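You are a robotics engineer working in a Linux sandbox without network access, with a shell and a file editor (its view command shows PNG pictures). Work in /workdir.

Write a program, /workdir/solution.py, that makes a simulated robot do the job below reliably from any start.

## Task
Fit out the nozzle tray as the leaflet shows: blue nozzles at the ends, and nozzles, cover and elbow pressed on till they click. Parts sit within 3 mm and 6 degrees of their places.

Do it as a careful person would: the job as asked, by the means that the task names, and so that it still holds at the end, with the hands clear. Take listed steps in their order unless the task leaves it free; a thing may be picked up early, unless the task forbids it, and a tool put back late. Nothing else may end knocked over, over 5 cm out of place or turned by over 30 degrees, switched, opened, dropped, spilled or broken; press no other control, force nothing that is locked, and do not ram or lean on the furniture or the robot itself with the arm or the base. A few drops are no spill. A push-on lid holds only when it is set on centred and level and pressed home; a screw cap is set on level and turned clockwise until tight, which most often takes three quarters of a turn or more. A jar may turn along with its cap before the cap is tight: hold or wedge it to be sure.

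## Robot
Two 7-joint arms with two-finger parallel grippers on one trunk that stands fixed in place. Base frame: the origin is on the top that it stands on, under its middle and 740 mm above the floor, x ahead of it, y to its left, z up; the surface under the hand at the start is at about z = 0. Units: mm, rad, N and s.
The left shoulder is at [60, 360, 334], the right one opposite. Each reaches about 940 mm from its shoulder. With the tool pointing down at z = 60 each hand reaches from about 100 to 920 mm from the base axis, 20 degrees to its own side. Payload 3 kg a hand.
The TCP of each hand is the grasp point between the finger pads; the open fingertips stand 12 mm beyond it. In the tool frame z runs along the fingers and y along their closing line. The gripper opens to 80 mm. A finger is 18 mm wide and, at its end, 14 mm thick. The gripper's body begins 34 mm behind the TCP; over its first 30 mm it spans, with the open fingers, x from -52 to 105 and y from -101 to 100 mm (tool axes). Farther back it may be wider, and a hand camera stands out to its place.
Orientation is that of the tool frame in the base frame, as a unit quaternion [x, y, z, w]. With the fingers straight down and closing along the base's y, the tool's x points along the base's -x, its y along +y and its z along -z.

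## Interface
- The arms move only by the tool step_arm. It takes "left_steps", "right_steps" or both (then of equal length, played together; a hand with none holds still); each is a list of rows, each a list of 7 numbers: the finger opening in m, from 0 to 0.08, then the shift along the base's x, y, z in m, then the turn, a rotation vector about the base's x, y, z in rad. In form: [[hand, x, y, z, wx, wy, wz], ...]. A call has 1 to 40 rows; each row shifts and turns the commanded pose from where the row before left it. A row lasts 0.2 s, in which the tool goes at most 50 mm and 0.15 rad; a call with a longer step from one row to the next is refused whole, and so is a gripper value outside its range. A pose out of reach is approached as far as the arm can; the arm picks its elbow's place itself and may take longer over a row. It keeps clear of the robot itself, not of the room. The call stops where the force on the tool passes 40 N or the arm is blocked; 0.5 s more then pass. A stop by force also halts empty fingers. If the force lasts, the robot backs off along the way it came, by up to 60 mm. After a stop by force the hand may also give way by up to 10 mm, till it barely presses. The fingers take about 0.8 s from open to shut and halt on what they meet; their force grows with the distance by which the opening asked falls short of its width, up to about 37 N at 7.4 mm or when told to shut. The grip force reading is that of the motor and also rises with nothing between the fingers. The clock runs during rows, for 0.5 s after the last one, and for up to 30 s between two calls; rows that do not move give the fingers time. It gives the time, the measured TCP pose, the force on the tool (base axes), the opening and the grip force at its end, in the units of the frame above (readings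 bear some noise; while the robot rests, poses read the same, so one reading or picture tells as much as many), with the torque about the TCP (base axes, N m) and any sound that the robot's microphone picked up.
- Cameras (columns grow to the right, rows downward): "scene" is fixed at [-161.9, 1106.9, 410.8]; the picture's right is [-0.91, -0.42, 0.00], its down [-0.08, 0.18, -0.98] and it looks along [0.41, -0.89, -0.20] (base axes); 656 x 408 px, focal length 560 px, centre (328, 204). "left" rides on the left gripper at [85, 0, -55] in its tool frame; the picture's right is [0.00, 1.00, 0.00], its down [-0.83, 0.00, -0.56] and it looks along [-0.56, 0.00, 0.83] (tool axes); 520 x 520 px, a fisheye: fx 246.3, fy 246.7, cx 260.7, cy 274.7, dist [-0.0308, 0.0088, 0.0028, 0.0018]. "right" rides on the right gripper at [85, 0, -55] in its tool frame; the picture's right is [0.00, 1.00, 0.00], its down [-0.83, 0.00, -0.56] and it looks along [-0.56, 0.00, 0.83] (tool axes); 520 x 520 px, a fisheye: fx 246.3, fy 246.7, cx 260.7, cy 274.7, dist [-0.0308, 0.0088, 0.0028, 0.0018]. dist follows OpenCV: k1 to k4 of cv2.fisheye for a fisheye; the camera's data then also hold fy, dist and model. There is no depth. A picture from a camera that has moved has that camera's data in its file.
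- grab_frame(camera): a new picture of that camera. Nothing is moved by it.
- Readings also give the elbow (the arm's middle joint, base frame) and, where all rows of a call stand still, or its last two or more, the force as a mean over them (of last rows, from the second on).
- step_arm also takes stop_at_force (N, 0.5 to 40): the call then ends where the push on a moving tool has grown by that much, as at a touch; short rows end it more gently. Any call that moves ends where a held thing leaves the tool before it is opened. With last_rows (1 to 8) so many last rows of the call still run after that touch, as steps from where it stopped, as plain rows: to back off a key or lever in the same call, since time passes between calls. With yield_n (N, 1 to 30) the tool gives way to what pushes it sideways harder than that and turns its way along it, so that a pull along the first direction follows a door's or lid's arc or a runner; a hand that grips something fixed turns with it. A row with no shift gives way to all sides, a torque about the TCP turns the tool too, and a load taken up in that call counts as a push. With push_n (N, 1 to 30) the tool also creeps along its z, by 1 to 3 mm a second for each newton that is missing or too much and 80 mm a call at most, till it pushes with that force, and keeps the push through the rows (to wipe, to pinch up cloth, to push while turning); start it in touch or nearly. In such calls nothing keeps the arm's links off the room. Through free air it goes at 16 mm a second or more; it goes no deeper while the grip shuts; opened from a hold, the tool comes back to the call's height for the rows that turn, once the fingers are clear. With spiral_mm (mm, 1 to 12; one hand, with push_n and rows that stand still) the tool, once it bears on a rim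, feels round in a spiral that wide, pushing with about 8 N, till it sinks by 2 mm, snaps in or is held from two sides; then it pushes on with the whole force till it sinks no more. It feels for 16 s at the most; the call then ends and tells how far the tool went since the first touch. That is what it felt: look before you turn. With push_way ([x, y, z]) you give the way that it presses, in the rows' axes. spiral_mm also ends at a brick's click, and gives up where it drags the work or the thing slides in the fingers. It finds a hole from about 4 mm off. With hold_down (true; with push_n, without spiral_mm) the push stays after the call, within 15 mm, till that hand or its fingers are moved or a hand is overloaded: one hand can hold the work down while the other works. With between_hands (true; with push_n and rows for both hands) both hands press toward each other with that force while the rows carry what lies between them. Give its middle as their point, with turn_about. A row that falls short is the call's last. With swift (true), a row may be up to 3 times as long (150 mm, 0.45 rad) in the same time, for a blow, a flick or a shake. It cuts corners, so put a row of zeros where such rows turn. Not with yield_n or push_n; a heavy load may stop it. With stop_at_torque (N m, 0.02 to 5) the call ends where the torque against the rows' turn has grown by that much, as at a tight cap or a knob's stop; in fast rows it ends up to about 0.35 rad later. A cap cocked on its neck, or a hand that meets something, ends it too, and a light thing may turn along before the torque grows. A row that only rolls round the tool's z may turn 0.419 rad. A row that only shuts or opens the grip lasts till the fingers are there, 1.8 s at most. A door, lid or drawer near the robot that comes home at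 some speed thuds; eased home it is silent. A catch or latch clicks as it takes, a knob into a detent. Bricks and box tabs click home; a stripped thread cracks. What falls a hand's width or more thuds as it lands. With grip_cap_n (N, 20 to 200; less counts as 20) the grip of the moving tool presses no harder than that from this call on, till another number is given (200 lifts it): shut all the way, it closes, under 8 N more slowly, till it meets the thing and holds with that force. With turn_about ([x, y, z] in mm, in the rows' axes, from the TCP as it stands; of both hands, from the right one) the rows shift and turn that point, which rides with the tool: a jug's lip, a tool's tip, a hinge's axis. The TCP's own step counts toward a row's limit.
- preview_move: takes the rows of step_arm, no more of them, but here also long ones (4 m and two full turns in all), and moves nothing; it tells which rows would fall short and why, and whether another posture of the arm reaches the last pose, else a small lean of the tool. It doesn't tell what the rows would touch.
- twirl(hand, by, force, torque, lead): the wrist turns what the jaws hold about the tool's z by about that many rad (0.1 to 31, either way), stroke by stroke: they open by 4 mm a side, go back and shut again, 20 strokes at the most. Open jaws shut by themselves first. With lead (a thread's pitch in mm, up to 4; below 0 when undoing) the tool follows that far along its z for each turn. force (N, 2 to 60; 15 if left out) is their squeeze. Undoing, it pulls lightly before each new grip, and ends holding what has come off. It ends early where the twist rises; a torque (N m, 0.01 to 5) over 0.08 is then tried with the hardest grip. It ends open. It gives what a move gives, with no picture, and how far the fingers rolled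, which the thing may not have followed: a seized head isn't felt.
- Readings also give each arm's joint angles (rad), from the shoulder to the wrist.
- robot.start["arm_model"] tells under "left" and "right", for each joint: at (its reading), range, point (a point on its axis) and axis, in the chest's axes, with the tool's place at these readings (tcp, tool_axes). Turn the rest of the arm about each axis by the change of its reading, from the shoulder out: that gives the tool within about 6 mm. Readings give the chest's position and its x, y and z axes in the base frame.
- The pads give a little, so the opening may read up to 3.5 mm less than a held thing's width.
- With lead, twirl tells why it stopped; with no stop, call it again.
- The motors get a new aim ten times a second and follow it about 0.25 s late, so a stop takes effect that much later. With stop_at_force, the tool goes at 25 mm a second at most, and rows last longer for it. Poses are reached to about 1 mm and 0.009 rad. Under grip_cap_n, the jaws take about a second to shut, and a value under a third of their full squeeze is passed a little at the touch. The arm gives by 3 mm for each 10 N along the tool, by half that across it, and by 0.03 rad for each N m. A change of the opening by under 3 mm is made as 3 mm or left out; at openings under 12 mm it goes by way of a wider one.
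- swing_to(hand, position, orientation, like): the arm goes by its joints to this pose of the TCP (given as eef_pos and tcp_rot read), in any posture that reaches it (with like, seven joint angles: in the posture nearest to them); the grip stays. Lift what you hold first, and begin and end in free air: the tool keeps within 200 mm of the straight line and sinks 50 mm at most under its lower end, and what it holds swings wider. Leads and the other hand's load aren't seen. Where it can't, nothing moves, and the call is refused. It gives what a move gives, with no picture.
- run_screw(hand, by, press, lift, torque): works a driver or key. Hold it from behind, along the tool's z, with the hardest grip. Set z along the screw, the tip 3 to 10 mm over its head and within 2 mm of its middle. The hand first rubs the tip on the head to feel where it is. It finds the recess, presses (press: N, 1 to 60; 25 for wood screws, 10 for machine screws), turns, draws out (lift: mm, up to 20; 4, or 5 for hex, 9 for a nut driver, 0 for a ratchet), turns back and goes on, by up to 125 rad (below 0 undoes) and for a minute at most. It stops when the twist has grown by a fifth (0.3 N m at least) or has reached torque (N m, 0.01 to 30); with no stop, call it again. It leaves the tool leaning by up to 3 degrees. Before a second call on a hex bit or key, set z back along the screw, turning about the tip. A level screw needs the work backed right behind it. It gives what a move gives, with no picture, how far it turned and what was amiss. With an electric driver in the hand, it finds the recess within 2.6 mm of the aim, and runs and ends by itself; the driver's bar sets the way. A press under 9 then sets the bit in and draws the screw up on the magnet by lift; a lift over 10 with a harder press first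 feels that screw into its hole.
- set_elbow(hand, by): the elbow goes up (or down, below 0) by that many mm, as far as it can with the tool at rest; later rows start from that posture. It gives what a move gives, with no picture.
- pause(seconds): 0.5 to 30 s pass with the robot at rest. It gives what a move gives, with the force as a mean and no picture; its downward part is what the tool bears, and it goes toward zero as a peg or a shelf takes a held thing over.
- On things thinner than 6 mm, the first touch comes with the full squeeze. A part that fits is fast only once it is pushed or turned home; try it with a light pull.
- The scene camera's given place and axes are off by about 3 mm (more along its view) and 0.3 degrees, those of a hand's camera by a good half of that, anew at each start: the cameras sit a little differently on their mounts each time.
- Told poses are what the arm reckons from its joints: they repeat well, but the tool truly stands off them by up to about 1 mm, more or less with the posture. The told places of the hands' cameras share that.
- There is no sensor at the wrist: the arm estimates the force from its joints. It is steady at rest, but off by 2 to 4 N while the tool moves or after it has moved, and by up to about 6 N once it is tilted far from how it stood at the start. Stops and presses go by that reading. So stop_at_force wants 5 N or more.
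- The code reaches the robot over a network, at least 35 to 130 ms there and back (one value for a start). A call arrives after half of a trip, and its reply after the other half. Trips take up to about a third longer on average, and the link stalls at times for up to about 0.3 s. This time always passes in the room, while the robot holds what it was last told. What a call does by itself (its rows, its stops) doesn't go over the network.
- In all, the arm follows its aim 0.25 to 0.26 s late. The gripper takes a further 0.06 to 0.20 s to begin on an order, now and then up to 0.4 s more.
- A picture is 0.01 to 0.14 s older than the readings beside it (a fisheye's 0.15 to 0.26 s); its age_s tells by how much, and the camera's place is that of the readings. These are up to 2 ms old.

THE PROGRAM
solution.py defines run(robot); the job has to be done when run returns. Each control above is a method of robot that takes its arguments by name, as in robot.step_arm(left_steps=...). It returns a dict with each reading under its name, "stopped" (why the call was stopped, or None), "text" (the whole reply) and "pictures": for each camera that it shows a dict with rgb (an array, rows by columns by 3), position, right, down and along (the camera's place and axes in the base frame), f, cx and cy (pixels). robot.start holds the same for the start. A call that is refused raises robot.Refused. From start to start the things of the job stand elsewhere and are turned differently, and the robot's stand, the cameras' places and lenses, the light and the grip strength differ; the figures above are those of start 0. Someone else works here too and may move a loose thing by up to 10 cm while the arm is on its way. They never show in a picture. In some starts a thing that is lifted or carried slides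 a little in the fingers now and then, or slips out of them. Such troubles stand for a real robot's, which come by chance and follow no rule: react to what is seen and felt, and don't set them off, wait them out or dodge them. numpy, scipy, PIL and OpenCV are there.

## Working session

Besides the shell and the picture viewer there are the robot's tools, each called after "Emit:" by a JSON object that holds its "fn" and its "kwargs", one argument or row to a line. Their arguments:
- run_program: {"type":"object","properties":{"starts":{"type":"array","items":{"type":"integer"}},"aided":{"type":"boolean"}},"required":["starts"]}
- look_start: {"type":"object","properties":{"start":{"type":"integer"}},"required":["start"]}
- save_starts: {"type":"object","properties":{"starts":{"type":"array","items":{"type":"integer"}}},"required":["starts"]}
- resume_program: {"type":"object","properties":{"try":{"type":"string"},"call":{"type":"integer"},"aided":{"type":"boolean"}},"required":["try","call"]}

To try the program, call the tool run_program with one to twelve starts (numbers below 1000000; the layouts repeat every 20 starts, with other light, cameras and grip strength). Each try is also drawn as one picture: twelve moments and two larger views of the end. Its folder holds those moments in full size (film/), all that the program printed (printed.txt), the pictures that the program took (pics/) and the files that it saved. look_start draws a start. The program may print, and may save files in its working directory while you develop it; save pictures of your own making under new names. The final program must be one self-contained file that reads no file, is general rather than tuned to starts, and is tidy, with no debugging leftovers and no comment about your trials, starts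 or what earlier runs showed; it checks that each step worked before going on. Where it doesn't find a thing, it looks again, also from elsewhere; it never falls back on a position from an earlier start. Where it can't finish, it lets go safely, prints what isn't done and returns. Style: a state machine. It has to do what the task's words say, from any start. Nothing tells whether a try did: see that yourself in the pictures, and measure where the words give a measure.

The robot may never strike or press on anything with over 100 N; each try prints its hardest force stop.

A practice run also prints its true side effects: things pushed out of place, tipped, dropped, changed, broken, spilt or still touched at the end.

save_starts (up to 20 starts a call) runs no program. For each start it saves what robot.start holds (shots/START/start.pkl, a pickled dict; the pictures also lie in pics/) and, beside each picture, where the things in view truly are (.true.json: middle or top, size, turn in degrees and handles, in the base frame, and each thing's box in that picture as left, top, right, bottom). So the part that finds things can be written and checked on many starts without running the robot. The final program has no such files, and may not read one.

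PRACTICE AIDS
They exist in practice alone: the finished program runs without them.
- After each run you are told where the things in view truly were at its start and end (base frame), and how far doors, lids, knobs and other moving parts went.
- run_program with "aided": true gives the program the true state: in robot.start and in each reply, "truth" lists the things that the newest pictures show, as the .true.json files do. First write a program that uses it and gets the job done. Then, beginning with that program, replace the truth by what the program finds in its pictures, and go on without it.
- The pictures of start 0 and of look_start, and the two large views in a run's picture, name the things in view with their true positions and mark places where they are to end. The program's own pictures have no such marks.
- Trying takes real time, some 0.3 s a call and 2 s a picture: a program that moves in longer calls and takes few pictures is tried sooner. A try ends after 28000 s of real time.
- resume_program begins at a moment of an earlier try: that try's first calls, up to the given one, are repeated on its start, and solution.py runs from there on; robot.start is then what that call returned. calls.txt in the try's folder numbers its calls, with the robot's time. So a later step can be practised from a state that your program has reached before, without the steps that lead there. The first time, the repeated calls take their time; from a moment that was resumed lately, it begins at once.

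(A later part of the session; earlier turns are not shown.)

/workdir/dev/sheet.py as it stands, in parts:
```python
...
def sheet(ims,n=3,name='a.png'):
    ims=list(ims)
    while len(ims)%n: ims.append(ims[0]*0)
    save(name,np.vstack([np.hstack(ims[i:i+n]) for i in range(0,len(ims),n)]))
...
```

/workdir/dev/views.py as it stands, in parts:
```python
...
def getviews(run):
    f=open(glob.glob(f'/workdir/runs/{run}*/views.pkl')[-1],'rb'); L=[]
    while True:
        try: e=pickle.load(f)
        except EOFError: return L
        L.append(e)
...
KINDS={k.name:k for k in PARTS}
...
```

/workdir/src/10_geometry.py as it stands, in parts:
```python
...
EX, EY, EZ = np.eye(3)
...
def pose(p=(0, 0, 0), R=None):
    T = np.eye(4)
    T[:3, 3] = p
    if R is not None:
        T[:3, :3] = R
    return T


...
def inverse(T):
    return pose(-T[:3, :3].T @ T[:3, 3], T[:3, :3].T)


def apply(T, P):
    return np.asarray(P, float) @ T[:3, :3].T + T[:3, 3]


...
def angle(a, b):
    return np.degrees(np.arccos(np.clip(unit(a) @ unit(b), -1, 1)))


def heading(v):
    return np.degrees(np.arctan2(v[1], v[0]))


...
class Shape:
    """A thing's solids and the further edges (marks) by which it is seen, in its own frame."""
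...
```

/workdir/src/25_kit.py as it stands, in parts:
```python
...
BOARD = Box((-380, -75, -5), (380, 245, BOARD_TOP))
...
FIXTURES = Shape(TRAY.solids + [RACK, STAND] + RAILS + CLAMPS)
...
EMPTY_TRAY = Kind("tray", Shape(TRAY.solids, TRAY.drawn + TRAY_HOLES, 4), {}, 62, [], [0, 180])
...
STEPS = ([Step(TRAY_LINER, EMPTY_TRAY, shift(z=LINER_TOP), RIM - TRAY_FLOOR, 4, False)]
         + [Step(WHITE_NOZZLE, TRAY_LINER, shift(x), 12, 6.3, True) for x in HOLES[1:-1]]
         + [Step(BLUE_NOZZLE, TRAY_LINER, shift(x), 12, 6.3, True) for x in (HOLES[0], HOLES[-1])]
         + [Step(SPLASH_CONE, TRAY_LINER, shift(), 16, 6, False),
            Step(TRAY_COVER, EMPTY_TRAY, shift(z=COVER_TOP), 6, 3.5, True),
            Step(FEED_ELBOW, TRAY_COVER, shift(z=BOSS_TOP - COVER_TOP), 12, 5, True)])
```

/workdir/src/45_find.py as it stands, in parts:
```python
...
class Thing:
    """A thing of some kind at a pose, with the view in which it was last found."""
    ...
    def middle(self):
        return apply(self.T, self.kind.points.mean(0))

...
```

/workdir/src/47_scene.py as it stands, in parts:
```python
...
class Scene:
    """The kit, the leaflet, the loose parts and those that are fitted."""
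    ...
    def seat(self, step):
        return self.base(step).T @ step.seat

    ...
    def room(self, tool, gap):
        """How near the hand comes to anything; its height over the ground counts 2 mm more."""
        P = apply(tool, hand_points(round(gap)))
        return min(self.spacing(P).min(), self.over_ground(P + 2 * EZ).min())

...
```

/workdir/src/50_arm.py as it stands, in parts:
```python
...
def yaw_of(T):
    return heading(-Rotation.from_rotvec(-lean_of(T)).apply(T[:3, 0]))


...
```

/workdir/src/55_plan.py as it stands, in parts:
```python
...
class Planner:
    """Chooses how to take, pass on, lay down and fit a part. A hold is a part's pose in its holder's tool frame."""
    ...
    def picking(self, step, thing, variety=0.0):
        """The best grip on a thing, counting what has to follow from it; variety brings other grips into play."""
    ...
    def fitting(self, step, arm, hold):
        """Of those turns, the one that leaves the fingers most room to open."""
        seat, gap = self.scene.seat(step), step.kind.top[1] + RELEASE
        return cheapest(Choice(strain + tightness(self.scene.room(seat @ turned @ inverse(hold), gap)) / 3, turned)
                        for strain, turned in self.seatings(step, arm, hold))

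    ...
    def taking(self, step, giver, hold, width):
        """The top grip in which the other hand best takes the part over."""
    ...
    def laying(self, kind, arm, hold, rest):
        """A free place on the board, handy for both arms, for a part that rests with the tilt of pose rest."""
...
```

Emit:
{"fn": "run_program", "kwargs": {
  "starts": [50,51,52,53,54,55,56,57,58,59],
  "aided": true
}}

```text
start 50: the program ran to its end; ended at 36 s after 11 calls; force stops 0; side effects: none; picture: runs/036_start50/film.png
truly, at the start (base frame, mm): tray liner middle [440.0, 80.0, 30.0], turned -90.0 degrees; splash cone middle [350.0, -168.0, 23.0], turned 67.0 degrees; white drip nozzle middle [370.0, 236.0, 20.0], turned 87.0 degrees; white drip nozzle middle [384.0, 130.0, 20.0], turned 31.0 degrees; blue drip nozzle middle [309.0, 174.0, 20.0], turned 126.0 degrees; white drip nozzle middle [362.0, 56.0, 20.0], turned 103.0 degrees; white drip nozzle middle [347.0, -91.0, 20.0], turned 129.0 degrees; blue drip nozzle middle [375.0, -4.0, 20.0], turned 65.0 degrees; tray cover middle [440.0, -300.0, 25.0], turned -90.0 degrees; feed elbow middle [374.0, -339.0, 20.0], turned -8.0 degrees; tray leaflet middle [628.0, -130.0, 133.0], turned -89.0 degrees; tray kit board middle [335.0, -110.0, 16.0], turned -90.0 degrees; nozzle tray middle [250.0, -110.0, 35.0], turned -90.0 degrees
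truly, at the end (base frame, mm): tray liner middle [440.0, 80.0, 30.0], turned -90.0 degrees; splash cone middle [350.0, -168.0, 23.0], turned 67.0 degrees; white drip nozzle middle [370.0, 236.0, 20.0], turned 87.0 degrees; white drip nozzle middle [384.0, 130.0, 20.0], turned 31.0 degrees; blue drip nozzle middle [309.0, 174.0, 20.0], turned 126.0 degrees; white drip nozzle middle [362.0, 56.0, 20.0], turned 103.0 degrees; white drip nozzle middle [347.0, -91.0, 20.0], turned 129.0 degrees; blue drip nozzle middle [375.0, -4.0, 20.0], turned 65.0 degrees; tray cover middle [440.0, -300.0, 25.0], turned -90.0 degrees; feed elbow middle [374.0, -339.0, 20.0], turned -8.0 degrees; tray kit board middle [335.0, -110.0, 16.0], turned -90.0 degrees; nozzle tray middle [250.0, -110.0, 35.0], turned -90.0 degrees

start 51: the program ran to its end; ended at 35 s after 11 calls; force stops 0; side effects: none; picture: runs/036_start51/film.png
truly, at the start (base frame, mm): tray liner middle [440.0, 80.0, 30.0], turned -90.0 degrees; splash cone middle [325.0, -142.0, 23.0], turned -173.0 degrees; white drip nozzle middle [334.0, 240.0, 20.0], turned 160.0 degrees; white drip nozzle middle [340.0, 112.0, 28.0], turned -90.0 degrees; blue drip nozzle middle [315.0, 184.0, 20.0], turned 51.0 degrees; white drip nozzle middle [340.0, 68.0, 28.0], turned -90.0 degrees; white drip nozzle middle [343.0, -89.0, 20.0], turned -87.0 degrees; blue drip nozzle middle [336.0, -61.0, 20.0], turned -38.0 degrees; tray cover middle [440.0, -300.0, 25.0], turned -90.0 degrees; feed elbow middle [370.0, -404.0, 20.0], turned 52.0 degrees; tray leaflet middle [615.0, -155.0, 133.0], turned -91.0 degrees; tray kit board middle [335.0, -110.0, 16.0], turned -90.0 degrees
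truly, at the end (base frame, mm): tray liner middle [440.0, 80.0, 30.0], turned -90.0 degrees; splash cone middle [325.0, -142.0, 23.0], turned -173.0 degrees; white drip nozzle middle [334.0, 240.0, 20.0], turned 160.0 degrees; white drip nozzle middle [340.0, 112.0, 28.0], turned -90.0 degrees; blue drip nozzle middle [315.0, 184.0, 20.0], turned 51.0 degrees; white drip nozzle middle [340.0, 68.0, 28.0], turned -90.0 degrees; white drip nozzle middle [343.0, -89.0, 20.0], turned -87.0 degrees; blue drip nozzle middle [336.0, -61.0, 20.0], turned -38.0 degrees; tray cover middle [440.0, -300.0, 25.0], turned -90.0 degrees; feed elbow middle [370.0, -404.0, 20.0], turned 52.0 degrees; tray kit board middle [335.0, -110.0, 16.0], turned -90.0 degrees; nozzle tray middle [250.0, -110.0, 35.0], turned -90.0 degrees

start 52: the program ran to its end; ended at 34 s after 11 calls; force stops 0; side effects: none; picture: runs/036_start52/film.png
truly, at the start (base frame, mm): tray liner middle [440.0, 80.0, 30.0], turned -90.0 degrees; splash cone middle [326.0, -263.0, 23.0], turned 93.0 degrees; white drip nozzle middle [340.0, 200.0, 28.0], turned -90.0 degrees; white drip nozzle middle [340.0, 112.0, 28.0], turned -90.0 degrees; blue drip nozzle middle [369.0, 171.0, 20.0], turned -178.0 degrees; white drip nozzle middle [365.0, 67.0, 20.0], turned -120.0 degrees; white drip nozzle middle [380.0, -2.0, 20.0], turned -63.0 degrees; blue drip nozzle middle [340.0, 24.0, 28.0], turned -90.0 degrees; tray cover middle [440.0, -300.0, 25.0], turned -90.0 degrees; feed elbow middle [337.0, -445.0, 20.0], turned -121.0 degrees; tray leaflet middle [615.0, -104.0, 133.0], turned -91.0 degrees
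truly, at the end (base frame, mm): tray liner middle [440.0, 80.0, 30.0], turned -90.0 degrees; splash cone middle [326.0, -263.0, 23.0], turned 93.0 degrees; white drip nozzle middle [340.0, 200.0, 28.0], turned -90.0 degrees; white drip nozzle middle [340.0, 112.0, 28.0], turned -90.0 degrees; blue drip nozzle middle [369.0, 171.0, 20.0], turned -178.0 degrees; white drip nozzle middle [365.0, 67.0, 20.0], turned -120.0 degrees; white drip nozzle middle [380.0, -2.0, 20.0], turned -63.0 degrees; blue drip nozzle middle [340.0, 24.0, 28.0], turned -90.0 degrees; tray cover middle [440.0, -300.0, 25.0], turned -90.0 degrees; feed elbow middle [337.0, -445.0, 20.0], turned -121.0 degrees; tray kit board middle [335.0, -110.0, 16.0], turned -90.0 degrees; nozzle tray middle [250.0, -110.0, 35.0], turned -90.0 degrees

start 53: the program ran to its end; ended at 36 s after 11 calls; force stops 0; side effects: none; picture: runs/036_start53/film.png
truly, at the start (base frame, mm): tray liner middle [440.0, -20.0, 30.0], turned -90.0 degrees; splash cone middle [386.0, -234.0, 23.0], turned 12.0 degrees; white drip nozzle middle [389.0, 133.0, 20.0], turned 0.0 degrees; white drip nozzle middle [379.0, 27.0, 20.0], turned 176.0 degrees; blue drip nozzle middle [340.0, 56.0, 28.0], turned -90.0 degrees; white drip nozzle middle [340.0, -32.0, 28.0], turned -90.0 degrees; white drip nozzle middle [351.0, -189.0, 20.0], turned 174.0 degrees; blue drip nozzle middle [375.0, -52.0, 20.0], turned -115.0 degrees; tray cover middle [469.0, -339.0, 25.0], turned 93.0 degrees; feed elbow middle [355.0, -470.0, 20.0], turned -158.0 degrees; tray leaflet middle [630.0, -206.0, 133.0], turned -89.0 degrees; tray kit board middle [335.0, -210.0, 16.0], turned -90.0 degrees; nozzle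 tray middle [250.0, -210.0, 35.0], turned -90.0 degrees
truly, at the end (base frame, mm): tray liner middle [440.0, -20.0, 30.0], turned -90.0 degrees; splash cone middle [386.0, -234.0, 23.0], turned 12.0 degrees; white drip nozzle middle [389.0, 133.0, 20.0], turned 0.0 degrees; white drip nozzle middle [379.0, 27.0, 20.0], turned 176.0 degrees; blue drip nozzle middle [340.0, 56.0, 28.0], turned -90.0 degrees; white drip nozzle middle [340.0, -32.0, 28.0], turned -90.0 degrees; white drip nozzle middle [351.0, -189.0, 20.0], turned 174.0 degrees; blue drip nozzle middle [375.0, -52.0, 20.0], turned -115.0 degrees; tray cover middle [469.0, -339.0, 25.0], turned 93.0 degrees; feed elbow middle [355.0, -470.0, 20.0], turned -158.0 degrees

start 54: the program ran to its end; ended at 33 s after 11 calls; force stops 0; side effects: none; picture: runs/036_start54/film.png
truly, at the start (base frame, mm): tray liner middle [440.0, 180.0, 30.0], turned -90.0 degrees; splash cone middle [334.0, -192.0, 23.0], turned -27.0 degrees; white drip nozzle middle [367.0, 291.0, 20.0], turned -142.0 degrees; white drip nozzle middle [387.0, 238.0, 20.0], turned -118.0 degrees; blue drip nozzle middle [311.0, 276.0, 20.0], turned -121.0 degrees; white drip nozzle middle [340.0, 168.0, 28.0], turned -90.0 degrees; white drip nozzle middle [353.0, 22.0, 20.0], turned 45.0 degrees; blue drip nozzle middle [360.0, 47.0, 20.0], turned -161.0 degrees; tray cover middle [440.0, -200.0, 25.0], turned -90.0 degrees; feed elbow middle [368.0, -310.0, 20.0], turned -116.0 degrees; tray leaflet middle [618.0, -9.0, 133.0], turned -91.0 degrees; tray kit board middle [335.0, -10.0, 16.0], turned -90.0 degrees
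truly, at the end (base frame, mm): tray liner middle [440.0, 180.0, 30.0], turned -90.0 degrees; splash cone middle [334.0, -192.0, 23.0], turned -27.0 degrees; white drip nozzle middle [367.0, 291.0, 20.0], turned -142.0 degrees; white drip nozzle middle [387.0, 238.0, 20.0], turned -118.0 degrees; blue drip nozzle middle [311.0, 276.0, 20.0], turned -121.0 degrees; white drip nozzle middle [340.0, 168.0, 28.0], turned -90.0 degrees; white drip nozzle middle [353.0, 22.0, 20.0], turned 45.0 degrees; blue drip nozzle middle [360.0, 47.0, 20.0], turned -161.0 degrees; tray cover middle [440.0, -200.0, 25.0], turned -90.0 degrees; feed elbow middle [368.0, -310.0, 20.0], turned -116.0 degrees; tray kit board middle [335.0, -10.0, 16.0], turned -90.0 degrees; nozzle tray middle [250.0, -10.0, 35.0], turned -90.0 degrees; tray leaflet middle [618.0, -9.0, 133.0], turned -91.0 degrees

start 55: the program ran to its end; ended at 34 s after 11 calls; force stops 0; side effects: none; picture: runs/036_start55/film.png
truly, at the start (base frame, mm): tray liner middle [440.0, 80.0, 30.0], turned -90.0 degrees; splash cone middle [340.0, -123.0, 23.0], turned 92.0 degrees; white drip nozzle middle [354.0, 238.0, 20.0], turned 83.0 degrees; white drip nozzle middle [379.0, 115.0, 20.0], turned -152.0 degrees; blue drip nozzle middle [378.0, 162.0, 20.0], turned -56.0 degrees; white drip nozzle middle [340.0, 68.0, 28.0], turned -90.0 degrees; white drip nozzle middle [327.0, -79.0, 20.0], turned 176.0 degrees; blue drip nozzle middle [340.0, 24.0, 28.0], turned -90.0 degrees; tray cover middle [440.0, -300.0, 25.0], turned -90.0 degrees; feed elbow middle [335.0, -350.0, 31.0], turned -90.0 degrees; tray leaflet middle [621.0, -159.0, 133.0], turned -93.0 degrees; tray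 kit board middle [335.0, -110.0, 16.0], turned -90.0 degrees; nozzle tray middle [250.0, -110.0, 35.0], turned -90.0 degrees
truly, at the end (base frame, mm): tray liner middle [440.0, 80.0, 30.0], turned -90.0 degrees; splash cone middle [340.0, -123.0, 23.0], turned 92.0 degrees; white drip nozzle middle [354.0, 238.0, 20.0], turned 83.0 degrees; white drip nozzle middle [379.0, 115.0, 20.0], turned -152.0 degrees; blue drip nozzle middle [378.0, 162.0, 20.0], turned -56.0 degrees; white drip nozzle middle [340.0, 68.0, 28.0], turned -90.0 degrees; white drip nozzle middle [327.0, -79.0, 20.0], turned 176.0 degrees; blue drip nozzle middle [340.0, 24.0, 28.0], turned -90.0 degrees; tray cover middle [440.0, -300.0, 25.0], turned -90.0 degrees; feed elbow middle [335.0, -350.0, 31.0], turned -90.0 degrees; tray kit board middle [335.0, -110.0, 16.0], turned -90.0 degrees; nozzle tray middle [250.0, -110.0, 35.0], turned -90.0 degrees

start 56: the program ran to its end; ended at 37 s after 11 calls; force stops 0; side effects: none; picture: runs/036_start56/film.png
truly, at the start (base frame, mm): tray liner middle [440.0, -20.0, 30.0], turned -90.0 degrees; splash cone middle [330.0, -410.0, 23.0], turned 2.0 degrees; white drip nozzle middle [340.0, 153.0, 20.0], turned 175.0 degrees; white drip nozzle middle [315.0, 60.0, 20.0], turned 49.0 degrees; blue drip nozzle middle [369.0, 97.0, 20.0], turned -11.0 degrees; white drip nozzle middle [377.0, -31.0, 20.0], turned -128.0 degrees; white drip nozzle middle [381.0, -108.0, 20.0], turned 130.0 degrees; blue drip nozzle middle [340.0, -76.0, 28.0], turned -90.0 degrees; tray cover middle [440.0, -400.0, 25.0], turned -90.0 degrees; feed elbow middle [348.0, -490.0, 20.0], turned 142.0 degrees; tray leaflet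 middle [626.0, -249.0, 133.0], turned -90.0 degrees; tray kit board middle [335.0, -210.0, 16.0], turned -90.0 degrees
truly, at the end (base frame, mm): tray liner middle [440.0, -20.0, 30.0], turned -90.0 degrees; splash cone middle [330.0, -410.0, 23.0], turned 2.0 degrees; white drip nozzle middle [340.0, 153.0, 20.0], turned 175.0 degrees; white drip nozzle middle [315.0, 60.0, 20.0], turned 49.0 degrees; blue drip nozzle middle [369.0, 97.0, 20.0], turned -11.0 degrees; white drip nozzle middle [377.0, -31.0, 20.0], turned -128.0 degrees; white drip nozzle middle [381.0, -108.0, 20.0], turned 130.0 degrees; blue drip nozzle middle [340.0, -76.0, 28.0], turned -90.0 degrees; tray cover middle [440.0, -400.0, 25.0], turned -90.0 degrees; feed elbow middle [348.0, -490.0, 20.0], turned 142.0 degrees

start 57: the program ran to its end; ended at 36 s after 11 calls; force stops 0; side effects: none; picture: runs/036_start57/film.png
truly, at the start (base frame, mm): tray liner middle [440.0, 80.0, 30.0], turned -90.0 degrees; splash cone middle [345.0, -78.0, 23.0], turned 168.0 degrees; white drip nozzle middle [358.0, 252.0, 20.0], turned -140.0 degrees; white drip nozzle middle [340.0, 112.0, 28.0], turned -90.0 degrees; blue drip nozzle middle [382.0, 182.0, 20.0], turned 98.0 degrees; white drip nozzle middle [372.0, 43.0, 20.0], turned 104.0 degrees; white drip nozzle middle [381.0, -7.0, 20.0], turned -95.0 degrees; blue drip nozzle middle [340.0, 24.0, 28.0], turned -90.0 degrees; tray cover middle [440.0, -300.0, 25.0], turned -90.0 degrees; feed elbow middle [322.0, -405.0, 20.0], turned 169.0 degrees; tray leaflet middle [616.0, -80.0, 133.0], turned -90.0 degrees
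truly, at the end (base frame, mm): tray liner middle [440.0, 80.0, 30.0], turned -90.0 degrees; splash cone middle [345.0, -78.0, 23.0], turned 168.0 degrees; white drip nozzle middle [358.0, 252.0, 20.0], turned -140.0 degrees; white drip nozzle middle [340.0, 112.0, 28.0], turned -90.0 degrees; blue drip nozzle middle [382.0, 182.0, 20.0], turned 98.0 degrees; white drip nozzle middle [372.0, 43.0, 20.0], turned 104.0 degrees; white drip nozzle middle [381.0, -7.0, 20.0], turned -95.0 degrees; blue drip nozzle middle [340.0, 24.0, 28.0], turned -90.0 degrees; tray cover middle [440.0, -300.0, 25.0], turned -90.0 degrees; feed elbow middle [322.0, -405.0, 20.0], turned 169.0 degrees; tray kit board middle [335.0, -110.0, 16.0], turned -90.0 degrees; nozzle tray middle [250.0, -110.0, 35.0], turned -90.0 degrees; tray leaflet middle [616.0, -80.0, 133.0], turned -90.0 degrees

start 58: the program ran to its end; ended at 34 s after 11 calls; force stops 0; side effects: none; picture: runs/036_start58/film.png
truly, at the start (base frame, mm): tray liner middle [440.0, 80.0, 30.0], turned -90.0 degrees; splash cone middle [350.0, -269.0, 23.0], turned -24.0 degrees; white drip nozzle middle [360.0, 235.0, 20.0], turned 45.0 degrees; white drip nozzle middle [311.0, 101.0, 20.0], turned 95.0 degrees; blue drip nozzle middle [383.0, 177.0, 20.0], turned 119.0 degrees; white drip nozzle middle [391.0, 72.0, 20.0], turned 69.0 degrees; white drip nozzle middle [389.0, 10.0, 20.0], turned 53.0 degrees; blue drip nozzle middle [340.0, 24.0, 28.0], turned -90.0 degrees; tray cover middle [417.0, -243.0, 25.0], turned 91.0 degrees; feed elbow middle [336.0, -373.0, 20.0], turned 25.0 degrees; tray leaflet middle [620.0, -34.0, 133.0], turned -91.0 degrees; tray kit board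 middle [335.0, -110.0, 16.0], turned -90.0 degrees; nozzle tray middle [250.0, -110.0, 35.0], turned -90.0 degrees
truly, at the end (base frame, mm): tray liner middle [440.0, 80.0, 30.0], turned -90.0 degrees; splash cone middle [350.0, -269.0, 23.0], turned -24.0 degrees; white drip nozzle middle [360.0, 235.0, 20.0], turned 45.0 degrees; white drip nozzle middle [311.0, 101.0, 20.0], turned 95.0 degrees; blue drip nozzle middle [383.0, 177.0, 20.0], turned 119.0 degrees; white drip nozzle middle [391.0, 72.0, 20.0], turned 69.0 degrees; white drip nozzle middle [389.0, 10.0, 20.0], turned 53.0 degrees; blue drip nozzle middle [340.0, 24.0, 28.0], turned -90.0 degrees; tray cover middle [417.0, -243.0, 25.0], turned 91.0 degrees; feed elbow middle [336.0, -373.0, 20.0], turned 25.0 degrees; tray leaflet middle [620.0, -34.0, 133.0], turned -91.0 degrees; tray kit board middle [335.0, -110.0, 16.0], turned -90.0 degrees; nozzle tray middle [250.0, -110.0, 35.0], turned -90.0 degrees

start 59: the program ran to its end; ended at 36 s after 11 calls; force stops 0; side effects: none; picture: runs/036_start59/film.png
truly, at the start (base frame, mm): tray liner middle [440.0, 80.0, 30.0], turned -90.0 degrees; splash cone middle [332.0, -193.0, 23.0], turned -156.0 degrees; white drip nozzle middle [347.0, 240.0, 20.0], turned -74.0 degrees; white drip nozzle middle [340.0, 112.0, 28.0], turned -90.0 degrees; blue drip nozzle middle [374.0, 137.0, 20.0], turned 60.0 degrees; white drip nozzle middle [388.0, 76.0, 20.0], turned -19.0 degrees; white drip nozzle middle [359.0, -79.0, 20.0], turned -41.0 degrees; blue drip nozzle middle [380.0, 28.0, 20.0], turned 55.0 degrees; tray cover middle [440.0, -300.0, 25.0], turned -90.0 degrees; feed elbow middle [384.0,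 -352.0, 20.0], turned -85.0 degrees; tray leaflet middle [614.0, -61.0, 133.0], turned -90.0 degrees; tray kit board middle [335.0, -110.0, 16.0], turned -90.0 degrees
truly, at the end (base frame, mm): tray liner middle [440.0, 80.0, 30.0], turned -90.0 degrees; splash cone middle [332.0, -193.0, 23.0], turned -156.0 degrees; white drip nozzle middle [347.0, 240.0, 20.0], turned -74.0 degrees; white drip nozzle middle [340.0, 112.0, 28.0], turned -90.0 degrees; blue drip nozzle middle [374.0, 137.0, 20.0], turned 60.0 degrees; white drip nozzle middle [388.0, 76.0, 20.0], turned -19.0 degrees; white drip nozzle middle [359.0, -79.0, 20.0], turned -41.0 degrees; blue drip nozzle middle [380.0, 28.0, 20.0], turned 55.0 degrees; tray cover middle [440.0, -300.0, 25.0], turned -90.0 degrees; feed elbow middle [384.0, -352.0, 20.0], turned -85.0 degrees; tray leaflet middle [614.0, -61.0, 133.0], turned -90.0 degrees; tray kit board middle [335.0, -110.0, 16.0], turned -90.0 degrees; nozzle tray middle [250.0, -110.0, 35.0], turned -90.0 degrees
```

```bash
cd /workdir; cat dev/lib.py dev/tfind.py dev/sheet.py dev/zoom.py | head -120; nproc; free -g
```

```text
import glob,pickle,json,os,sys
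_ns=globals()
for _f in sorted(glob.glob('/workdir/src/*.py')):
    exec(compile(open(_f).read(),_f,'exec'),_ns)
from vis import load,save,bright
from sheet import *
import time
NM={'tray liner':'liner','tray cover':'cover','splash cone':'cone','feed elbow':'elbow','blue drip nozzle':'blue nozzle','white drip nozzle':'white nozzle'}
def centre(t):
    P=t.kind.points; return apply(t.T,(P.min(0)+P.max(0))/2)
def truths(log):
    seen=[]
    for e in log[:6]:
        for t in e['truth']:
            if not any(t['name']==s['name'] and np.linalg.norm(np.subtract(t['centre'],s['centre']))<8 for s in seen): seen.append(t)
    return seen
def draw(v,things,im=None):
    im=show(v) if im is None else im
    for t in things:
        P,_=visible_outline(t.kind.shape,t.T,v)
        for u in v.project(apply(t.T,P)): cv2.circle(im,tuple(int(round(a)) for a in u),0,(0,255,0),-1)
    return im
def report(sc,tr,tag,only=None):
    out=[]; used=set()
    for t in tr:
        if t['name'] in NM:
            c=[x for x in sc.loose if x.kind.name==NM[t['name']] and np.linalg.norm(centre(x)-t['centre'])<15]
            used|=set(map(id,c))
            if not c: out.append('MISS '+t['name']+str(t['centre'])); continue
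            x=c[0]; e=centre(x)-t['centre']; tilt=angle(x.T[:3,2],EZ)
            bad=np.abs(e).max()>3 or abs(tilt-t['tilt'])>15
            out.append(f"{'BAD ' if bad else ''}{x.kind.name[:2]} {x.score:.2f}"+(f" {e.round(1)} tilt {tilt:.0f}" if bad else ''))
    for x in sc.loose:
        if id(x) not in used: out.append(f'FALSE {x.kind.name} {centre(x).round()} {x.score:.2f}')
    print(tag,'; '.join(out))
if __name__=='__main__':
  for s in map(int,sys.argv[1:]):
    log=getlog(s); tr=truths(log); t0=time.time()
    plans=[Plan(e['view']) for e in log[2:6]]; t1=time.time(); sc=Scene(); sc.set_up([p.view for p in plans]); t2=time.time()
    for p in plans: sc.update(p)
    lf=[t for t in tr if 'leaflet' in t['name']][0]
    print(s,'kit',sc.kit[:2,3].round(1),round(heading(sc.kit[:3,0]),1),'leaflet',(sc.leaflet[:2,3]-lf['centre'][:2]).round(),round(heading(sc.leaflet[:3,0])-lf['yaw'],1),'time',round(t1-t0,1),round(t2-t1,1),round(time.time()-t2,1))
    report(sc,tr,'  survey')
    ims=[draw(e['view'],sc.loose)[:400] for e in log[2:6]]
    t0=time.time()
    for e in log[6:]:
        if 'near' in e['label']: sc.update(Plan(e['view']))
    report(sc,tr,f'  near {time.time()-t0:.0f}s')
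  sheet(ims,2)
import sys; sys.path.insert(0,'/workdir/dev')
from lib import *
def show(v): return (255*np.clip(v.rgb*.8,0,1)**.8).astype(np.uint8)
def sheet(ims,n=3,name='a.png'):
    ims=list(ims)
    while len(ims)%n: ims.append(ims[0]*0)
    save(name,np.vstack([np.hstack(ims[i:i+n]) for i in range(0,len(ims),n)]))
def getlog(s):
    f=sorted(glob.glob(f'/workdir/runs/*_start{s}/log.pkl'))[-1]; log=pickle.load(open(f,'rb')); M={}
    for e in log:
        if e['side'] not in M or M[e['side']] is None: M[e['side']]=calibrate_mount(View(e['pic'],e['gap']))
    for e in log:
        e['view']=View(e['pic'],e['gap']); e['view'].set_mount(M[e['side']] if M[e['side']] is not None else MOUNT)
    return log
if __name__=='__main__':
    log=getlog(int(sys.argv[1])); ims=[]
    for i in map(int,sys.argv[2:]):
        im=show(log[i]['view']); cv2.putText(im,f"{i} {log[i]['label']}",(5,15),0,.5,(255,255,0),1); ims.append(im)
    sheet(ims)
from views import *
def draw(im,v,shape,T,c,z,o,bl=()):
    P,_=visible_outline(shape,T,v,bl)
    for u in v.project(apply(T,P)): cv2.circle(im,tuple(int(round(a)) for a in ((u-o+.5)*z-.5)),0,c,-1)
def crop(v,p,half,z):
    c=v.project(p).round().astype(int); o=c-half
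    im=cv2.resize(cv2.getRectSubPix(show(v),(2*half,2*half),tuple((o+half-.5).astype(float))),None,fx=z,fy=z,interpolation=cv2.INTER_CUBIC); return im,o
2
               total        used        free      shared  buff/cache   available
Mem:               3           0           3           0           0           3
Swap:              0           0           0
```

```bash
cd /workdir/dev; cat > db.py <<'E'
from views import *
import time
NM={'tray liner':'liner','tray cover':'cover','splash cone':'cone','feed elbow':'elbow','blue drip nozzle':'blue nozzle','white drip nozzle':'white nozzle'}
class FA(Arm):
    def __init__(s,side):
        s.side=side; s.sign=1 if side=='left' else -1; s.shoulder=np.array([60.,s.sign*360,334]); s.unreached=[]
def centre(t):
    P=t.kind.points; return apply(t.T,(P.min(0)+P.max(0))/2)
def entries(s): return getviews(f'03[56]_start{s}')
def truths(L):
    seen=[]
    for e in L:
        for t in e['truth'] or []:
            if not any(t['name']==s['name'] and np.linalg.norm(np.subtract(t['centre'],s['centre']))<8 for s in seen): seen.append(t)
    return seen
def scene_of(e,least=0):
    sc=Scene(); sc.kit,sc.leaflet=e['kit'],e['leaflet']; sc.tray=Thing(EMPTY_TRAY,e['tray'])
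    sc.loose=[Thing(KINDS[n],T,None,x) for n,T,x in e['loose'] if x>least]; sc.fitted=[Thing(KINDS[n],T) for n,T in e['fitted']]; return sc
def report(sc,tr,tag):
    out=[]; used=set()
    for t in tr:
        if t['name'] in NM:
            c=[x for x in sc.loose if x.kind.name==NM[t['name']] and np.linalg.norm(centre(x)-t['centre'])<15]
            used|=set(map(id,c))
            if not c: out.append('MISS '+t['name']+str(t['centre'])); continue
            x=c[0]; e=centre(x)-t['centre']; tilt=angle(x.T[:3,2],EZ)
            bad=np.abs(e).max()>3.5 or abs(tilt-t['tilt'])>15
            out.append(f"{'BAD ' if bad else ''}{x.kind.name[:2]} {x.score:.2f}"+(f" {e.round(1)} tilt {tilt:.0f}" if bad else ''))
    for x in sc.loose:
        if id(x) not in used: out.append(f'FALSE {x.kind.name} {centre(x).round()} {x.score:.2f}')
    print(tag,'; '.join(out))
if __name__=='__main__':
    for s in range(40,60):
        L=entries(s); report(scene_of(L[-1]),truths(L),s)
E
python db.py
cat > tplan.py <<'E'
from db import *
for s in map(int,sys.argv[1:]):
    sc=scene_of(entries(s)[-1],.6); pl=Planner(sc,[FA('left'),FA('right')]); print('start',s)
    for st in STEPS:
        t0=time.time(); ch=[(pl.picking(st,t),t) for t in sc.loose if t.kind is st.kind]
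        if not ch: print('  none seen',st.kind.name); continue
        g,t=min(ch,key=lambda x:x[0].cost); dt=time.time()-t0
        if g.arm is None: print('  NONE',st.kind.name); continue
        h=inverse(g.tool)@t.T; a,b=pl.fitting(st,g.arm,h),pl.taking(st,g.arm,h,g.width); room=sc.room(g.tool,g.opening); sc.loose.remove(t); x=''
        if min(a.cost,b.cost)>10: t0=time.time(); c=pl.laying(st.kind,g.arm,h,t.T); x=f'lay {c.cost:.1f} {c.pose[:3,3].round()} {time.time()-t0:.1f}s'
        elif a.cost<b.cost: x=f'yaw {yaw_of(sc.seat(st)@a.pose@inverse(h)):.0f}'
        if room<3 or 'lay' in x or g.cost>6: print(f"  {st.kind.name[:5]} {t.middle.round()} ax {heading(t.T[:3,2]):.0f} {g.arm.side[0]} c{g.cost:.1f} w{g.width} o{g.opening} yaw {yaw_of(g.tool):.0f} lean {angle(g.tool[:3,2],-EZ):.0f} room {room:.1f} fit {a.cost:.1f} take {b.cost:.1f} {dt:.1f}s {x}")
        sc.fitted.append(Thing(st.kind,sc.seat(st)))
E
(python tplan.py $(seq 40 49) > /tmp/p1.txt &  python tplan.py $(seq 50 59) > /tmp/p2.txt; wait); cat /tmp/p1.txt /tmp/p2.txt
```

```text
40 BAD li 0.82 [ 1.2 -0.6 -4.3] tilt 2; co 0.89; wh 0.90; wh 0.86; bl 0.86; wh 0.84; wh 0.78; bl 0.76; co 0.81; el 0.78; FALSE white nozzle [532.  53.   8.] 0.51
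41 BAD li 0.77 [ 3.  -0.7 -4.9] tilt 3; co 0.70; wh 0.83; wh 0.76; bl 0.73; wh 0.84; wh 0.82; bl 0.81; co 0.87; el 0.84; FALSE white nozzle [525.  41.   8.] 0.55
42 BAD li 0.83 [ 3.8 -0.9 -4.2] tilt 1; co 0.91; wh 0.85; wh 0.84; bl 0.73; wh 0.80; wh 0.80; BAD bl 0.80 [0.9 4.  0. ] tilt 91; co 0.85; el 0.76
43 BAD li 0.83 [ 2.7 -0.9 -3.7] tilt 1; co 0.91; wh 0.89; wh 0.87; bl 0.77; wh 0.77; wh 0.83; bl 0.78; BAD co 0.79 [-1.4  9.1  1.7] tilt 3; el 0.84; FALSE white nozzle [528.  52.   8.] 0.52; FALSE white nozzle [527.  87.   8.] 0.50
44 BAD li 0.83 [ 2.8  0.6 -4.2] tilt 3; BAD co 0.71 [1.3 7.2 2.6] tilt 89; wh 0.90; wh 0.76; bl 0.78; wh 0.71; wh 0.82; BAD bl 0.75 [-0.3  3.8 -0.3] tilt 1; BAD co 0.84 [ 2.3 -3.  -3.8] tilt 1; el 0.70; FALSE white nozzle [ 517. -139.    8.] 0.48
45 BAD li 0.82 [ 4.3 -0.8 -3.1] tilt 3; co 0.93; wh 0.90; wh 0.85; bl 0.79; wh 0.81; wh 0.87; bl 0.76; co 0.87; el 0.77; FALSE white nozzle [540. 146.   8.] 0.54; FALSE white nozzle [535. 103.   8.] 0.51; FALSE white nozzle [ 457. -294.   28.] 0.50
46 li 0.84; BAD co 0.68 [-1.6  3.1  3. ] tilt 90; wh 0.80; wh 0.80; bl 0.72; wh 0.86; wh 0.91; bl 0.83; BAD co 0.88 [ 1.8 -2.1 -3.8] tilt 1; el 0.77
47 BAD li 0.82 [ 3.3 -0.  -3.6] tilt 2; BAD co 0.67 [-2.4 -1.1  2.8] tilt 91; wh 0.75; wh 0.84; bl 0.77; wh 0.84; wh 0.68; bl 0.78; co 0.86; el 0.81
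48 BAD li 0.83 [ 4.  -2.  -3.3] tilt 1; co 0.82; wh 0.80; wh 0.85; bl 0.79; wh 0.83; wh 0.85; bl 0.80; co 0.85; el 0.79; FALSE white nozzle [530.  45.   8.] 0.51
49 li 0.80; BAD co 0.75 [-0.5  9.5  2.7] tilt 90; wh 0.74; wh 0.86; bl 0.85; wh 0.84; wh 0.76; bl 0.80; co 0.88; el 0.78
50 BAD li 0.81 [ 2.1 -0.8 -4.3] tilt 2; co 0.89; wh 0.79; wh 0.88; bl 0.76; wh 0.84; wh 0.77; bl 0.80; co 0.89; el 0.71; FALSE white nozzle [532.  27.   8.] 0.50
51 li 0.85; co 0.89; wh 0.86; wh 0.80; bl 0.79; wh 0.80; wh 0.77; bl 0.79; co 0.87; el 0.79; FALSE white nozzle [526.  -2.   8.] 0.51
52 BAD li 0.83 [ 3.1 -2.4 -3.6] tilt 1; co 0.90; wh 0.88; wh 0.87; bl 0.78; wh 0.76; wh 0.78; bl 0.80; co 0.86; el 0.79
53 BAD li 0.80 [ 3.6 -0.9  0.3] tilt 3; BAD co 0.73 [-6.  -4.2  2.9] tilt 89; wh 0.73; wh 0.75; bl 0.76; wh 0.86; wh 0.69; bl 0.78; co 0.82; el 0.70
54 li 0.83; co 0.92; wh 0.80; wh 0.89; bl 0.86; wh 0.87; wh 0.85; bl 0.78; BAD co 0.87 [ 1.9 -4.1 -2.8] tilt 1; el 0.80; FALSE white nozzle [529. 150.   8.] 0.56
55 BAD li 0.83 [ 3.3 -1.8 -4.2] tilt 2; BAD co 0.63 [-3.7  0.1  2.9] tilt 91; wh 0.75; wh 0.90; bl 0.86; wh 0.82; wh 0.81; bl 0.81; co 0.87; el 0.77
56 li 0.82; co 0.91; wh 0.77; wh 0.85; bl 0.78; wh 0.83; wh 0.81; bl 0.76; co 0.83; el 0.76; FALSE white nozzle [533. -97.   8.] 0.49; FALSE white nozzle [569. -38.   8.] 0.56
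57 li 0.83; BAD co 0.70 [-1.4  2.4  3.2] tilt 89; wh 0.84; wh 0.85; bl 0.75; wh 0.87; wh 0.82; bl 0.77; co 0.87; el 0.79
58 li 0.84; BAD co 0.70 [-3.3  6.1  2.9] tilt 89; wh 0.78; wh 0.87; bl 0.80; wh 0.77; wh 0.78; bl 0.77; BAD co 0.79 [0.6 3.7 1.4] tilt 2; el 0.79
59 BAD li 0.84 [ 3.5 -2.9 -3.6] tilt 1; co 0.91; wh 0.86; wh 0.84; bl 0.72; wh 0.80; wh 0.77; bl 0.82; co 0.85; el 0.81; FALSE white nozzle [524.  96.   8.] 0.53
start 40
  white [357. -77.  20.] ax -120 r c8.7 w16 o23 yaw -120 lean 15 room 3.0 fit inf take 1.0 0.9s 
  white [309.  98.  20.] ax 153 r c38.5 w8 o20 yaw 153 lean 0 room -8.6 fit inf take 1.0 0.4s 
  blue  [369. 178.  20.] ax -145 r c8.5 w8 o20 yaw -145 lean 0 room 1.1 fit inf take 1.0 0.5s 
  elbow [ 326. -392.   21.] ax -107 l c11.4 w12 o24 yaw -107 lean 0 room 1.7 fit inf take 3.3 0.2s 
start 41
  white [386. -18.  20.] ax 133 r c22.2 w16 o28 yaw 133 lean 15 room -2.9 fit inf take 1.0 1.2s 
  white [311. 109.  20.] ax 72 r c23.4 w8 o15 yaw 72 lean 0 room -3.6 fit inf take 1.0 0.8s 
  white [355. 238.  20.] ax 99 r c31.4 w16 o28 yaw 99 lean 0 room -6.1 fit inf take 1.6 0.4s 
  blue  [365.  34.  20.] ax 74 r c39.5 w8 o20 yaw 74 lean 0 room -9.0 fit inf take 1.0 0.4s 
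  cone [506. -21.  13.] ax 7 r c10.1 w28 o40 yaw 7 lean 15 room 1.5 fit inf take 1.0 0.8s 
start 42
  white [311. 205.  20.] ax 48 r c5.4 w8 o15 yaw 48 lean 0 room 2.4 fit inf take 1.0 0.8s 
  white [380.  15.  20.] ax 62 r c22.9 w16 o23 yaw 62 lean 0 room -2.7 fit inf take 2.2 0.4s 
  blue  [376. -31.  20.] ax -95 l c12.6 w8 o15 yaw -95 lean 0 room 2.0 fit inf take inf 0.4s lay 0.5 [419.  31.  20.] 0.2s
start 43
  white [367. 233.  20.] ax 71 r c19.0 w16 o28 yaw 71 lean 0 room -1.9 fit inf take 1.9 0.8s 
  white [367.  70.  20.] ax -109 r c29.3 w8 o15 yaw -109 lean 0 room -4.9 fit inf take 1.0 0.4s 
start 44
  white [331. -63.  20.] ax -93 r c9.5 w16 o28 yaw 87 lean 0 room 3.0 fit inf take inf 0.9s lay 0.5 [418.  30.  20.] 0.2s
  white [370. 124.  20.] ax -101 r c21.5 w8 o15 yaw -101 lean 0 room -2.2 fit inf take 1.0 0.4s 
  cone [ 345. -268.   26.] ax 28 l c9.1 w28 o40 yaw -152 lean 0 room 6.0 fit inf take inf 1.0s lay 0.5 [418.  30.  26.] 0.2s
start 45
  white [378.  56.  20.] ax -34 r c21.5 w16 o23 yaw -34 lean 0 room -2.1 fit inf take 1.9 0.8s 
  white [368. -45.  20.] ax 40 r c36.0 w8 o15 yaw 40 lean 15 room -7.4 fit inf take 1.0 0.4s 
  blue  [382.  -5.  20.] ax 107 r c9.2 w16 o28 yaw 107 lean 0 room 1.4 fit inf take 1.9 0.8s 
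  blue  [313. 154.  20.] ax 66 r c21.4 w8 o15 yaw 66 lean 0 room -2.9 fit inf take 1.0 0.4s 
start 46
  white [376. 101.  20.] ax 32 r c25.8 w16 o23 yaw 32 lean 0 room -3.7 fit inf take 1.9 0.6s 
  white [317. 213.  20.] ax -91 r c44.8 w8 o20 yaw 89 lean 0 room -8.8 fit inf take inf 0.2s lay 0.3 [419.  10.  20.] 0.1s
  elbow [ 350. -276.   21.] ax -16 l c28.6 w12 o19 yaw -16 lean 15 room -4.9 fit inf take 1.3 0.4s 
start 47
  white [387.  41.  20.] ax 84 r c13.0 w16 o28 yaw 84 lean 0 room 0.1 fit inf take 1.9 1.2s 
  white [310. 135.  20.] ax -173 r c20.6 w16 o28 yaw -173 lean 0 room -2.3 fit inf take 1.9 0.8s 
  white [365. -21.  20.] ax 93 r c37.2 w8 o20 yaw 93 lean 15 room -7.9 fit inf take 1.0 0.4s 
  blue  [385. 169.  20.] ax 119 r c6.3 w8 o15 yaw 119 lean 0 room 2.1 fit inf take 1.0 0.7s 
  blue  [364.  11.  20.] ax 58 r c39.3 w8 o20 yaw 58 lean 0 room -8.9 fit inf take 1.0 0.4s 
  cone [379. -79.  26.] ax -93 r c9.0 w28 o40 yaw 87 lean 0 room 6.0 fit inf take inf 0.8s lay 0.6 [400.  30.  26.] 0.3s
start 48
  white [382. 114.  20.] ax -70 r c19.3 w8 o15 yaw 110 lean 0 room -0.3 fit inf take inf 0.5s lay 0.6 [441.  29.  20.] 0.2s
  blue  [382.  43.  20.] ax 47 r c18.8 w16 o23 yaw 47 lean 0 room -1.4 fit inf take 1.9 0.4s 
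start 49
  white [363. 277.  20.] ax 61 r c39.0 w8 o20 yaw 61 lean 0 room -8.8 fit inf take 1.0 0.4s 
start 50
  white [360.  55.  20.] ax -76 r c44.3 w8 o20 yaw 104 lean 0 room -8.6 fit inf take inf 0.4s lay 0.6 [439.  30.  20.] 0.2s
  blue  [373.  -5.  20.] ax -117 l c3.9 w8 o20 yaw -117 lean 0 room 2.9 fit inf take 1.0 0.6s 
  blue  [308. 174.  20.] ax -54 r c9.5 w8 o15 yaw 126 lean 0 room 3.0 fit inf take inf 0.3s lay 0.5 [419.  30.  20.] 0.2s
  elbow [ 369. -345.   21.] ax -99 l c23.0 w12 o24 yaw -99 lean 0 room -2.7 fit inf take 3.2 0.4s 
start 51
  blue  [314. 184.  20.] ax -130 r c39.2 w8 o20 yaw -130 lean 0 room -8.8 fit inf take 1.0 0.4s 
  elbow [ 372. -411.   20.] ax -36 l c6.6 w12 o24 yaw -36 lean 15 room 3.6 fit inf take 3.2 0.3s 
start 52
  white [380.  -3.  20.] ax 118 r c8.2 w16 o23 yaw 118 lean 0 room 2.1 fit inf take 1.9 0.8s 
  white [365.  68.  20.] ax 59 r c38.8 w8 o20 yaw 59 lean 0 room -8.7 fit inf take 1.0 0.4s 
  blue  [369. 170.  20.] ax 2 r c17.0 w16 o28 yaw 2 lean 0 room -1.1 fit inf take 1.9 0.5s 
start 53
  blue  [378. -53.  20.] ax 65 r c34.2 w8 o15 yaw 65 lean 15 room -6.9 fit inf take 1.0 0.4s 
  cover [ 469. -339.   17.] ax 8 r c7.1 w24 o36 yaw 2 lean 0 room 3.5 fit inf take inf 0.1s lay 3.0 [ 421. -290.   24.] 2.8s
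start 54
  white [388. 238.  20.] ax 62 r c3.6 w8 o15 yaw 62 lean 0 room 3.0 fit inf take 1.0 1.2s 
  white [353.  20.  20.] ax -135 l c20.1 w16 o28 yaw -135 lean 0 room -2.3 fit inf take 1.7 0.8s 
  white [367. 291.  20.] ax 39 r c38.8 w8 o20 yaw 39 lean 0 room -8.7 fit inf take 1.0 0.4s 
  blue  [312. 276.  20.] ax 59 r c13.2 w8 o15 yaw 59 lean 0 room 0.5 fit inf take 3.0 0.8s 
  blue  [361.  47.  20.] ax 19 r c39.3 w8 o20 yaw 19 lean 0 room -8.9 fit inf take 1.0 0.4s 
start 55
  white [328. -80.  20.] ax -93 r c8.0 w8 o20 yaw 87 lean 0 room 3.8 fit inf take inf 0.8s lay 0.5 [400.  29.  20.] 0.2s
  white [355. 237.  20.] ax -4 r c37.6 w8 o15 yaw -4 lean 0 room -8.3 fit inf take 1.0 0.4s 
start 56
  white [ 382. -108.   20.] ax -49 r c19.9 w16 o23 yaw -49 lean 0 room -1.5 fit inf take 1.9 1.2s 
  white [378. -32.  20.] ax 56 r c31.4 w16 o23 yaw 56 lean 0 room -5.6 fit inf take 1.9 0.8s 
  white [314.  58.  20.] ax -133 r c38.1 w8 o20 yaw -133 lean 0 room -8.4 fit inf take 1.0 0.4s 
  cone [ 331. -412.   22.] ax -160 l c7.2 w28 o40 yaw 105 lean 15 room 5.5 fit 4.8 take inf 0.3s yaw -90
  cover [ 442. -402.   16.] ax 1 r c7.1 w24 o36 yaw 0 lean 0 room 3.5 fit inf take inf 0.1s lay 3.0 [ 421. -290.   24.] 2.6s
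start 57
  white [381.  -7.  20.] ax 85 r c5.1 w8 o15 yaw 85 lean 0 room 2.8 fit inf take 1.0 0.8s 
  white [372.  42.  20.] ax -77 r c41.4 w8 o15 yaw 103 lean 30 room -6.6 fit inf take inf 0.5s lay 4.0 [400.  30.  20.] 3.5s
  blue  [383. 183.  20.] ax -82 r c9.5 w8 o15 yaw 98 lean 0 room 3.0 fit inf take inf 0.5s lay 0.5 [400.  30.  20.] 0.2s
  elbow [ 326. -403.   21.] ax 80 r c15.8 w12 o24 yaw 80 lean 30 room 2.5 fit inf take inf 0.1s lay 9.8 [420.  50.  21.] 7.1s
start 58
  white [311. 100.  20.] ax -178 r c16.0 w16 o28 yaw -178 lean 0 room -0.8 fit inf take 1.8 0.8s 
  white [360. 235.  20.] ax -44 r c19.3 w8 o15 yaw -44 lean 0 room -1.5 fit inf take 1.0 0.4s 
  elbow [ 335. -379.   21.] ax -63 l c30.4 w18 o30 yaw -63 lean 15 room -4.9 fit inf take 3.1 0.3s 
start 59
  white [348. 239.  20.] ax 105 r c28.7 w16 o28 yaw 105 lean 0 room -5.1 fit inf take 1.7 0.3s 
```

```bash
cd /workdir/dev; cat > maps.py <<'E'
from db import *
def topmap(sc,S=1.6,x0=-400,x1=400,y0=20,y1=260):
    im=np.full((int((y1-y0)*S),int((x1-x0)*S),3),230,np.uint8); K=inverse(sc.kit)
    def px(P): return np.stack([(P[...,0]-x0)*S,(y1-P[...,1])*S],-1)
    def dr(shape,T,c):
        for cs in shape.corners:
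            h=cv2.convexHull((px(apply(K@T,cs))*16).astype(np.int32)); cv2.fillConvexPoly(im,h,c,cv2.LINE_AA,4); cv2.polylines(im,[h],True,(0,0,0),1,cv2.LINE_AA,4)
    dr(Shape([BOARD]),sc.kit,(215,190,150)); dr(FIXTURES,sc.kit,(160,120,80))
    C={'liner':(150,160,170),'cover':(240,240,240),'cone':(220,50,50),'elbow':(200,170,30),'blue nozzle':(60,90,230),'white nozzle':(255,255,255)}
    for t in sc.loose: dr(t.kind.shape,t.T,C[t.kind.name])
    return im
if __name__=='__main__':
    ims=[]
    for s in map(int,sys.argv[1:]):
        im=topmap(scene_of(entries(s)[-1],.6),1.15,y0=25,y1=230); cv2.putText(im,str(s),(5,20),0,.7,(0,0,0),2); ims.append(im)
    sheet(ims,2)
E
python maps.py $(seq 40 49); cp ../v/a.png ../v/m1.png; python maps.py $(seq 50 59)
```

```text
(no output)
```

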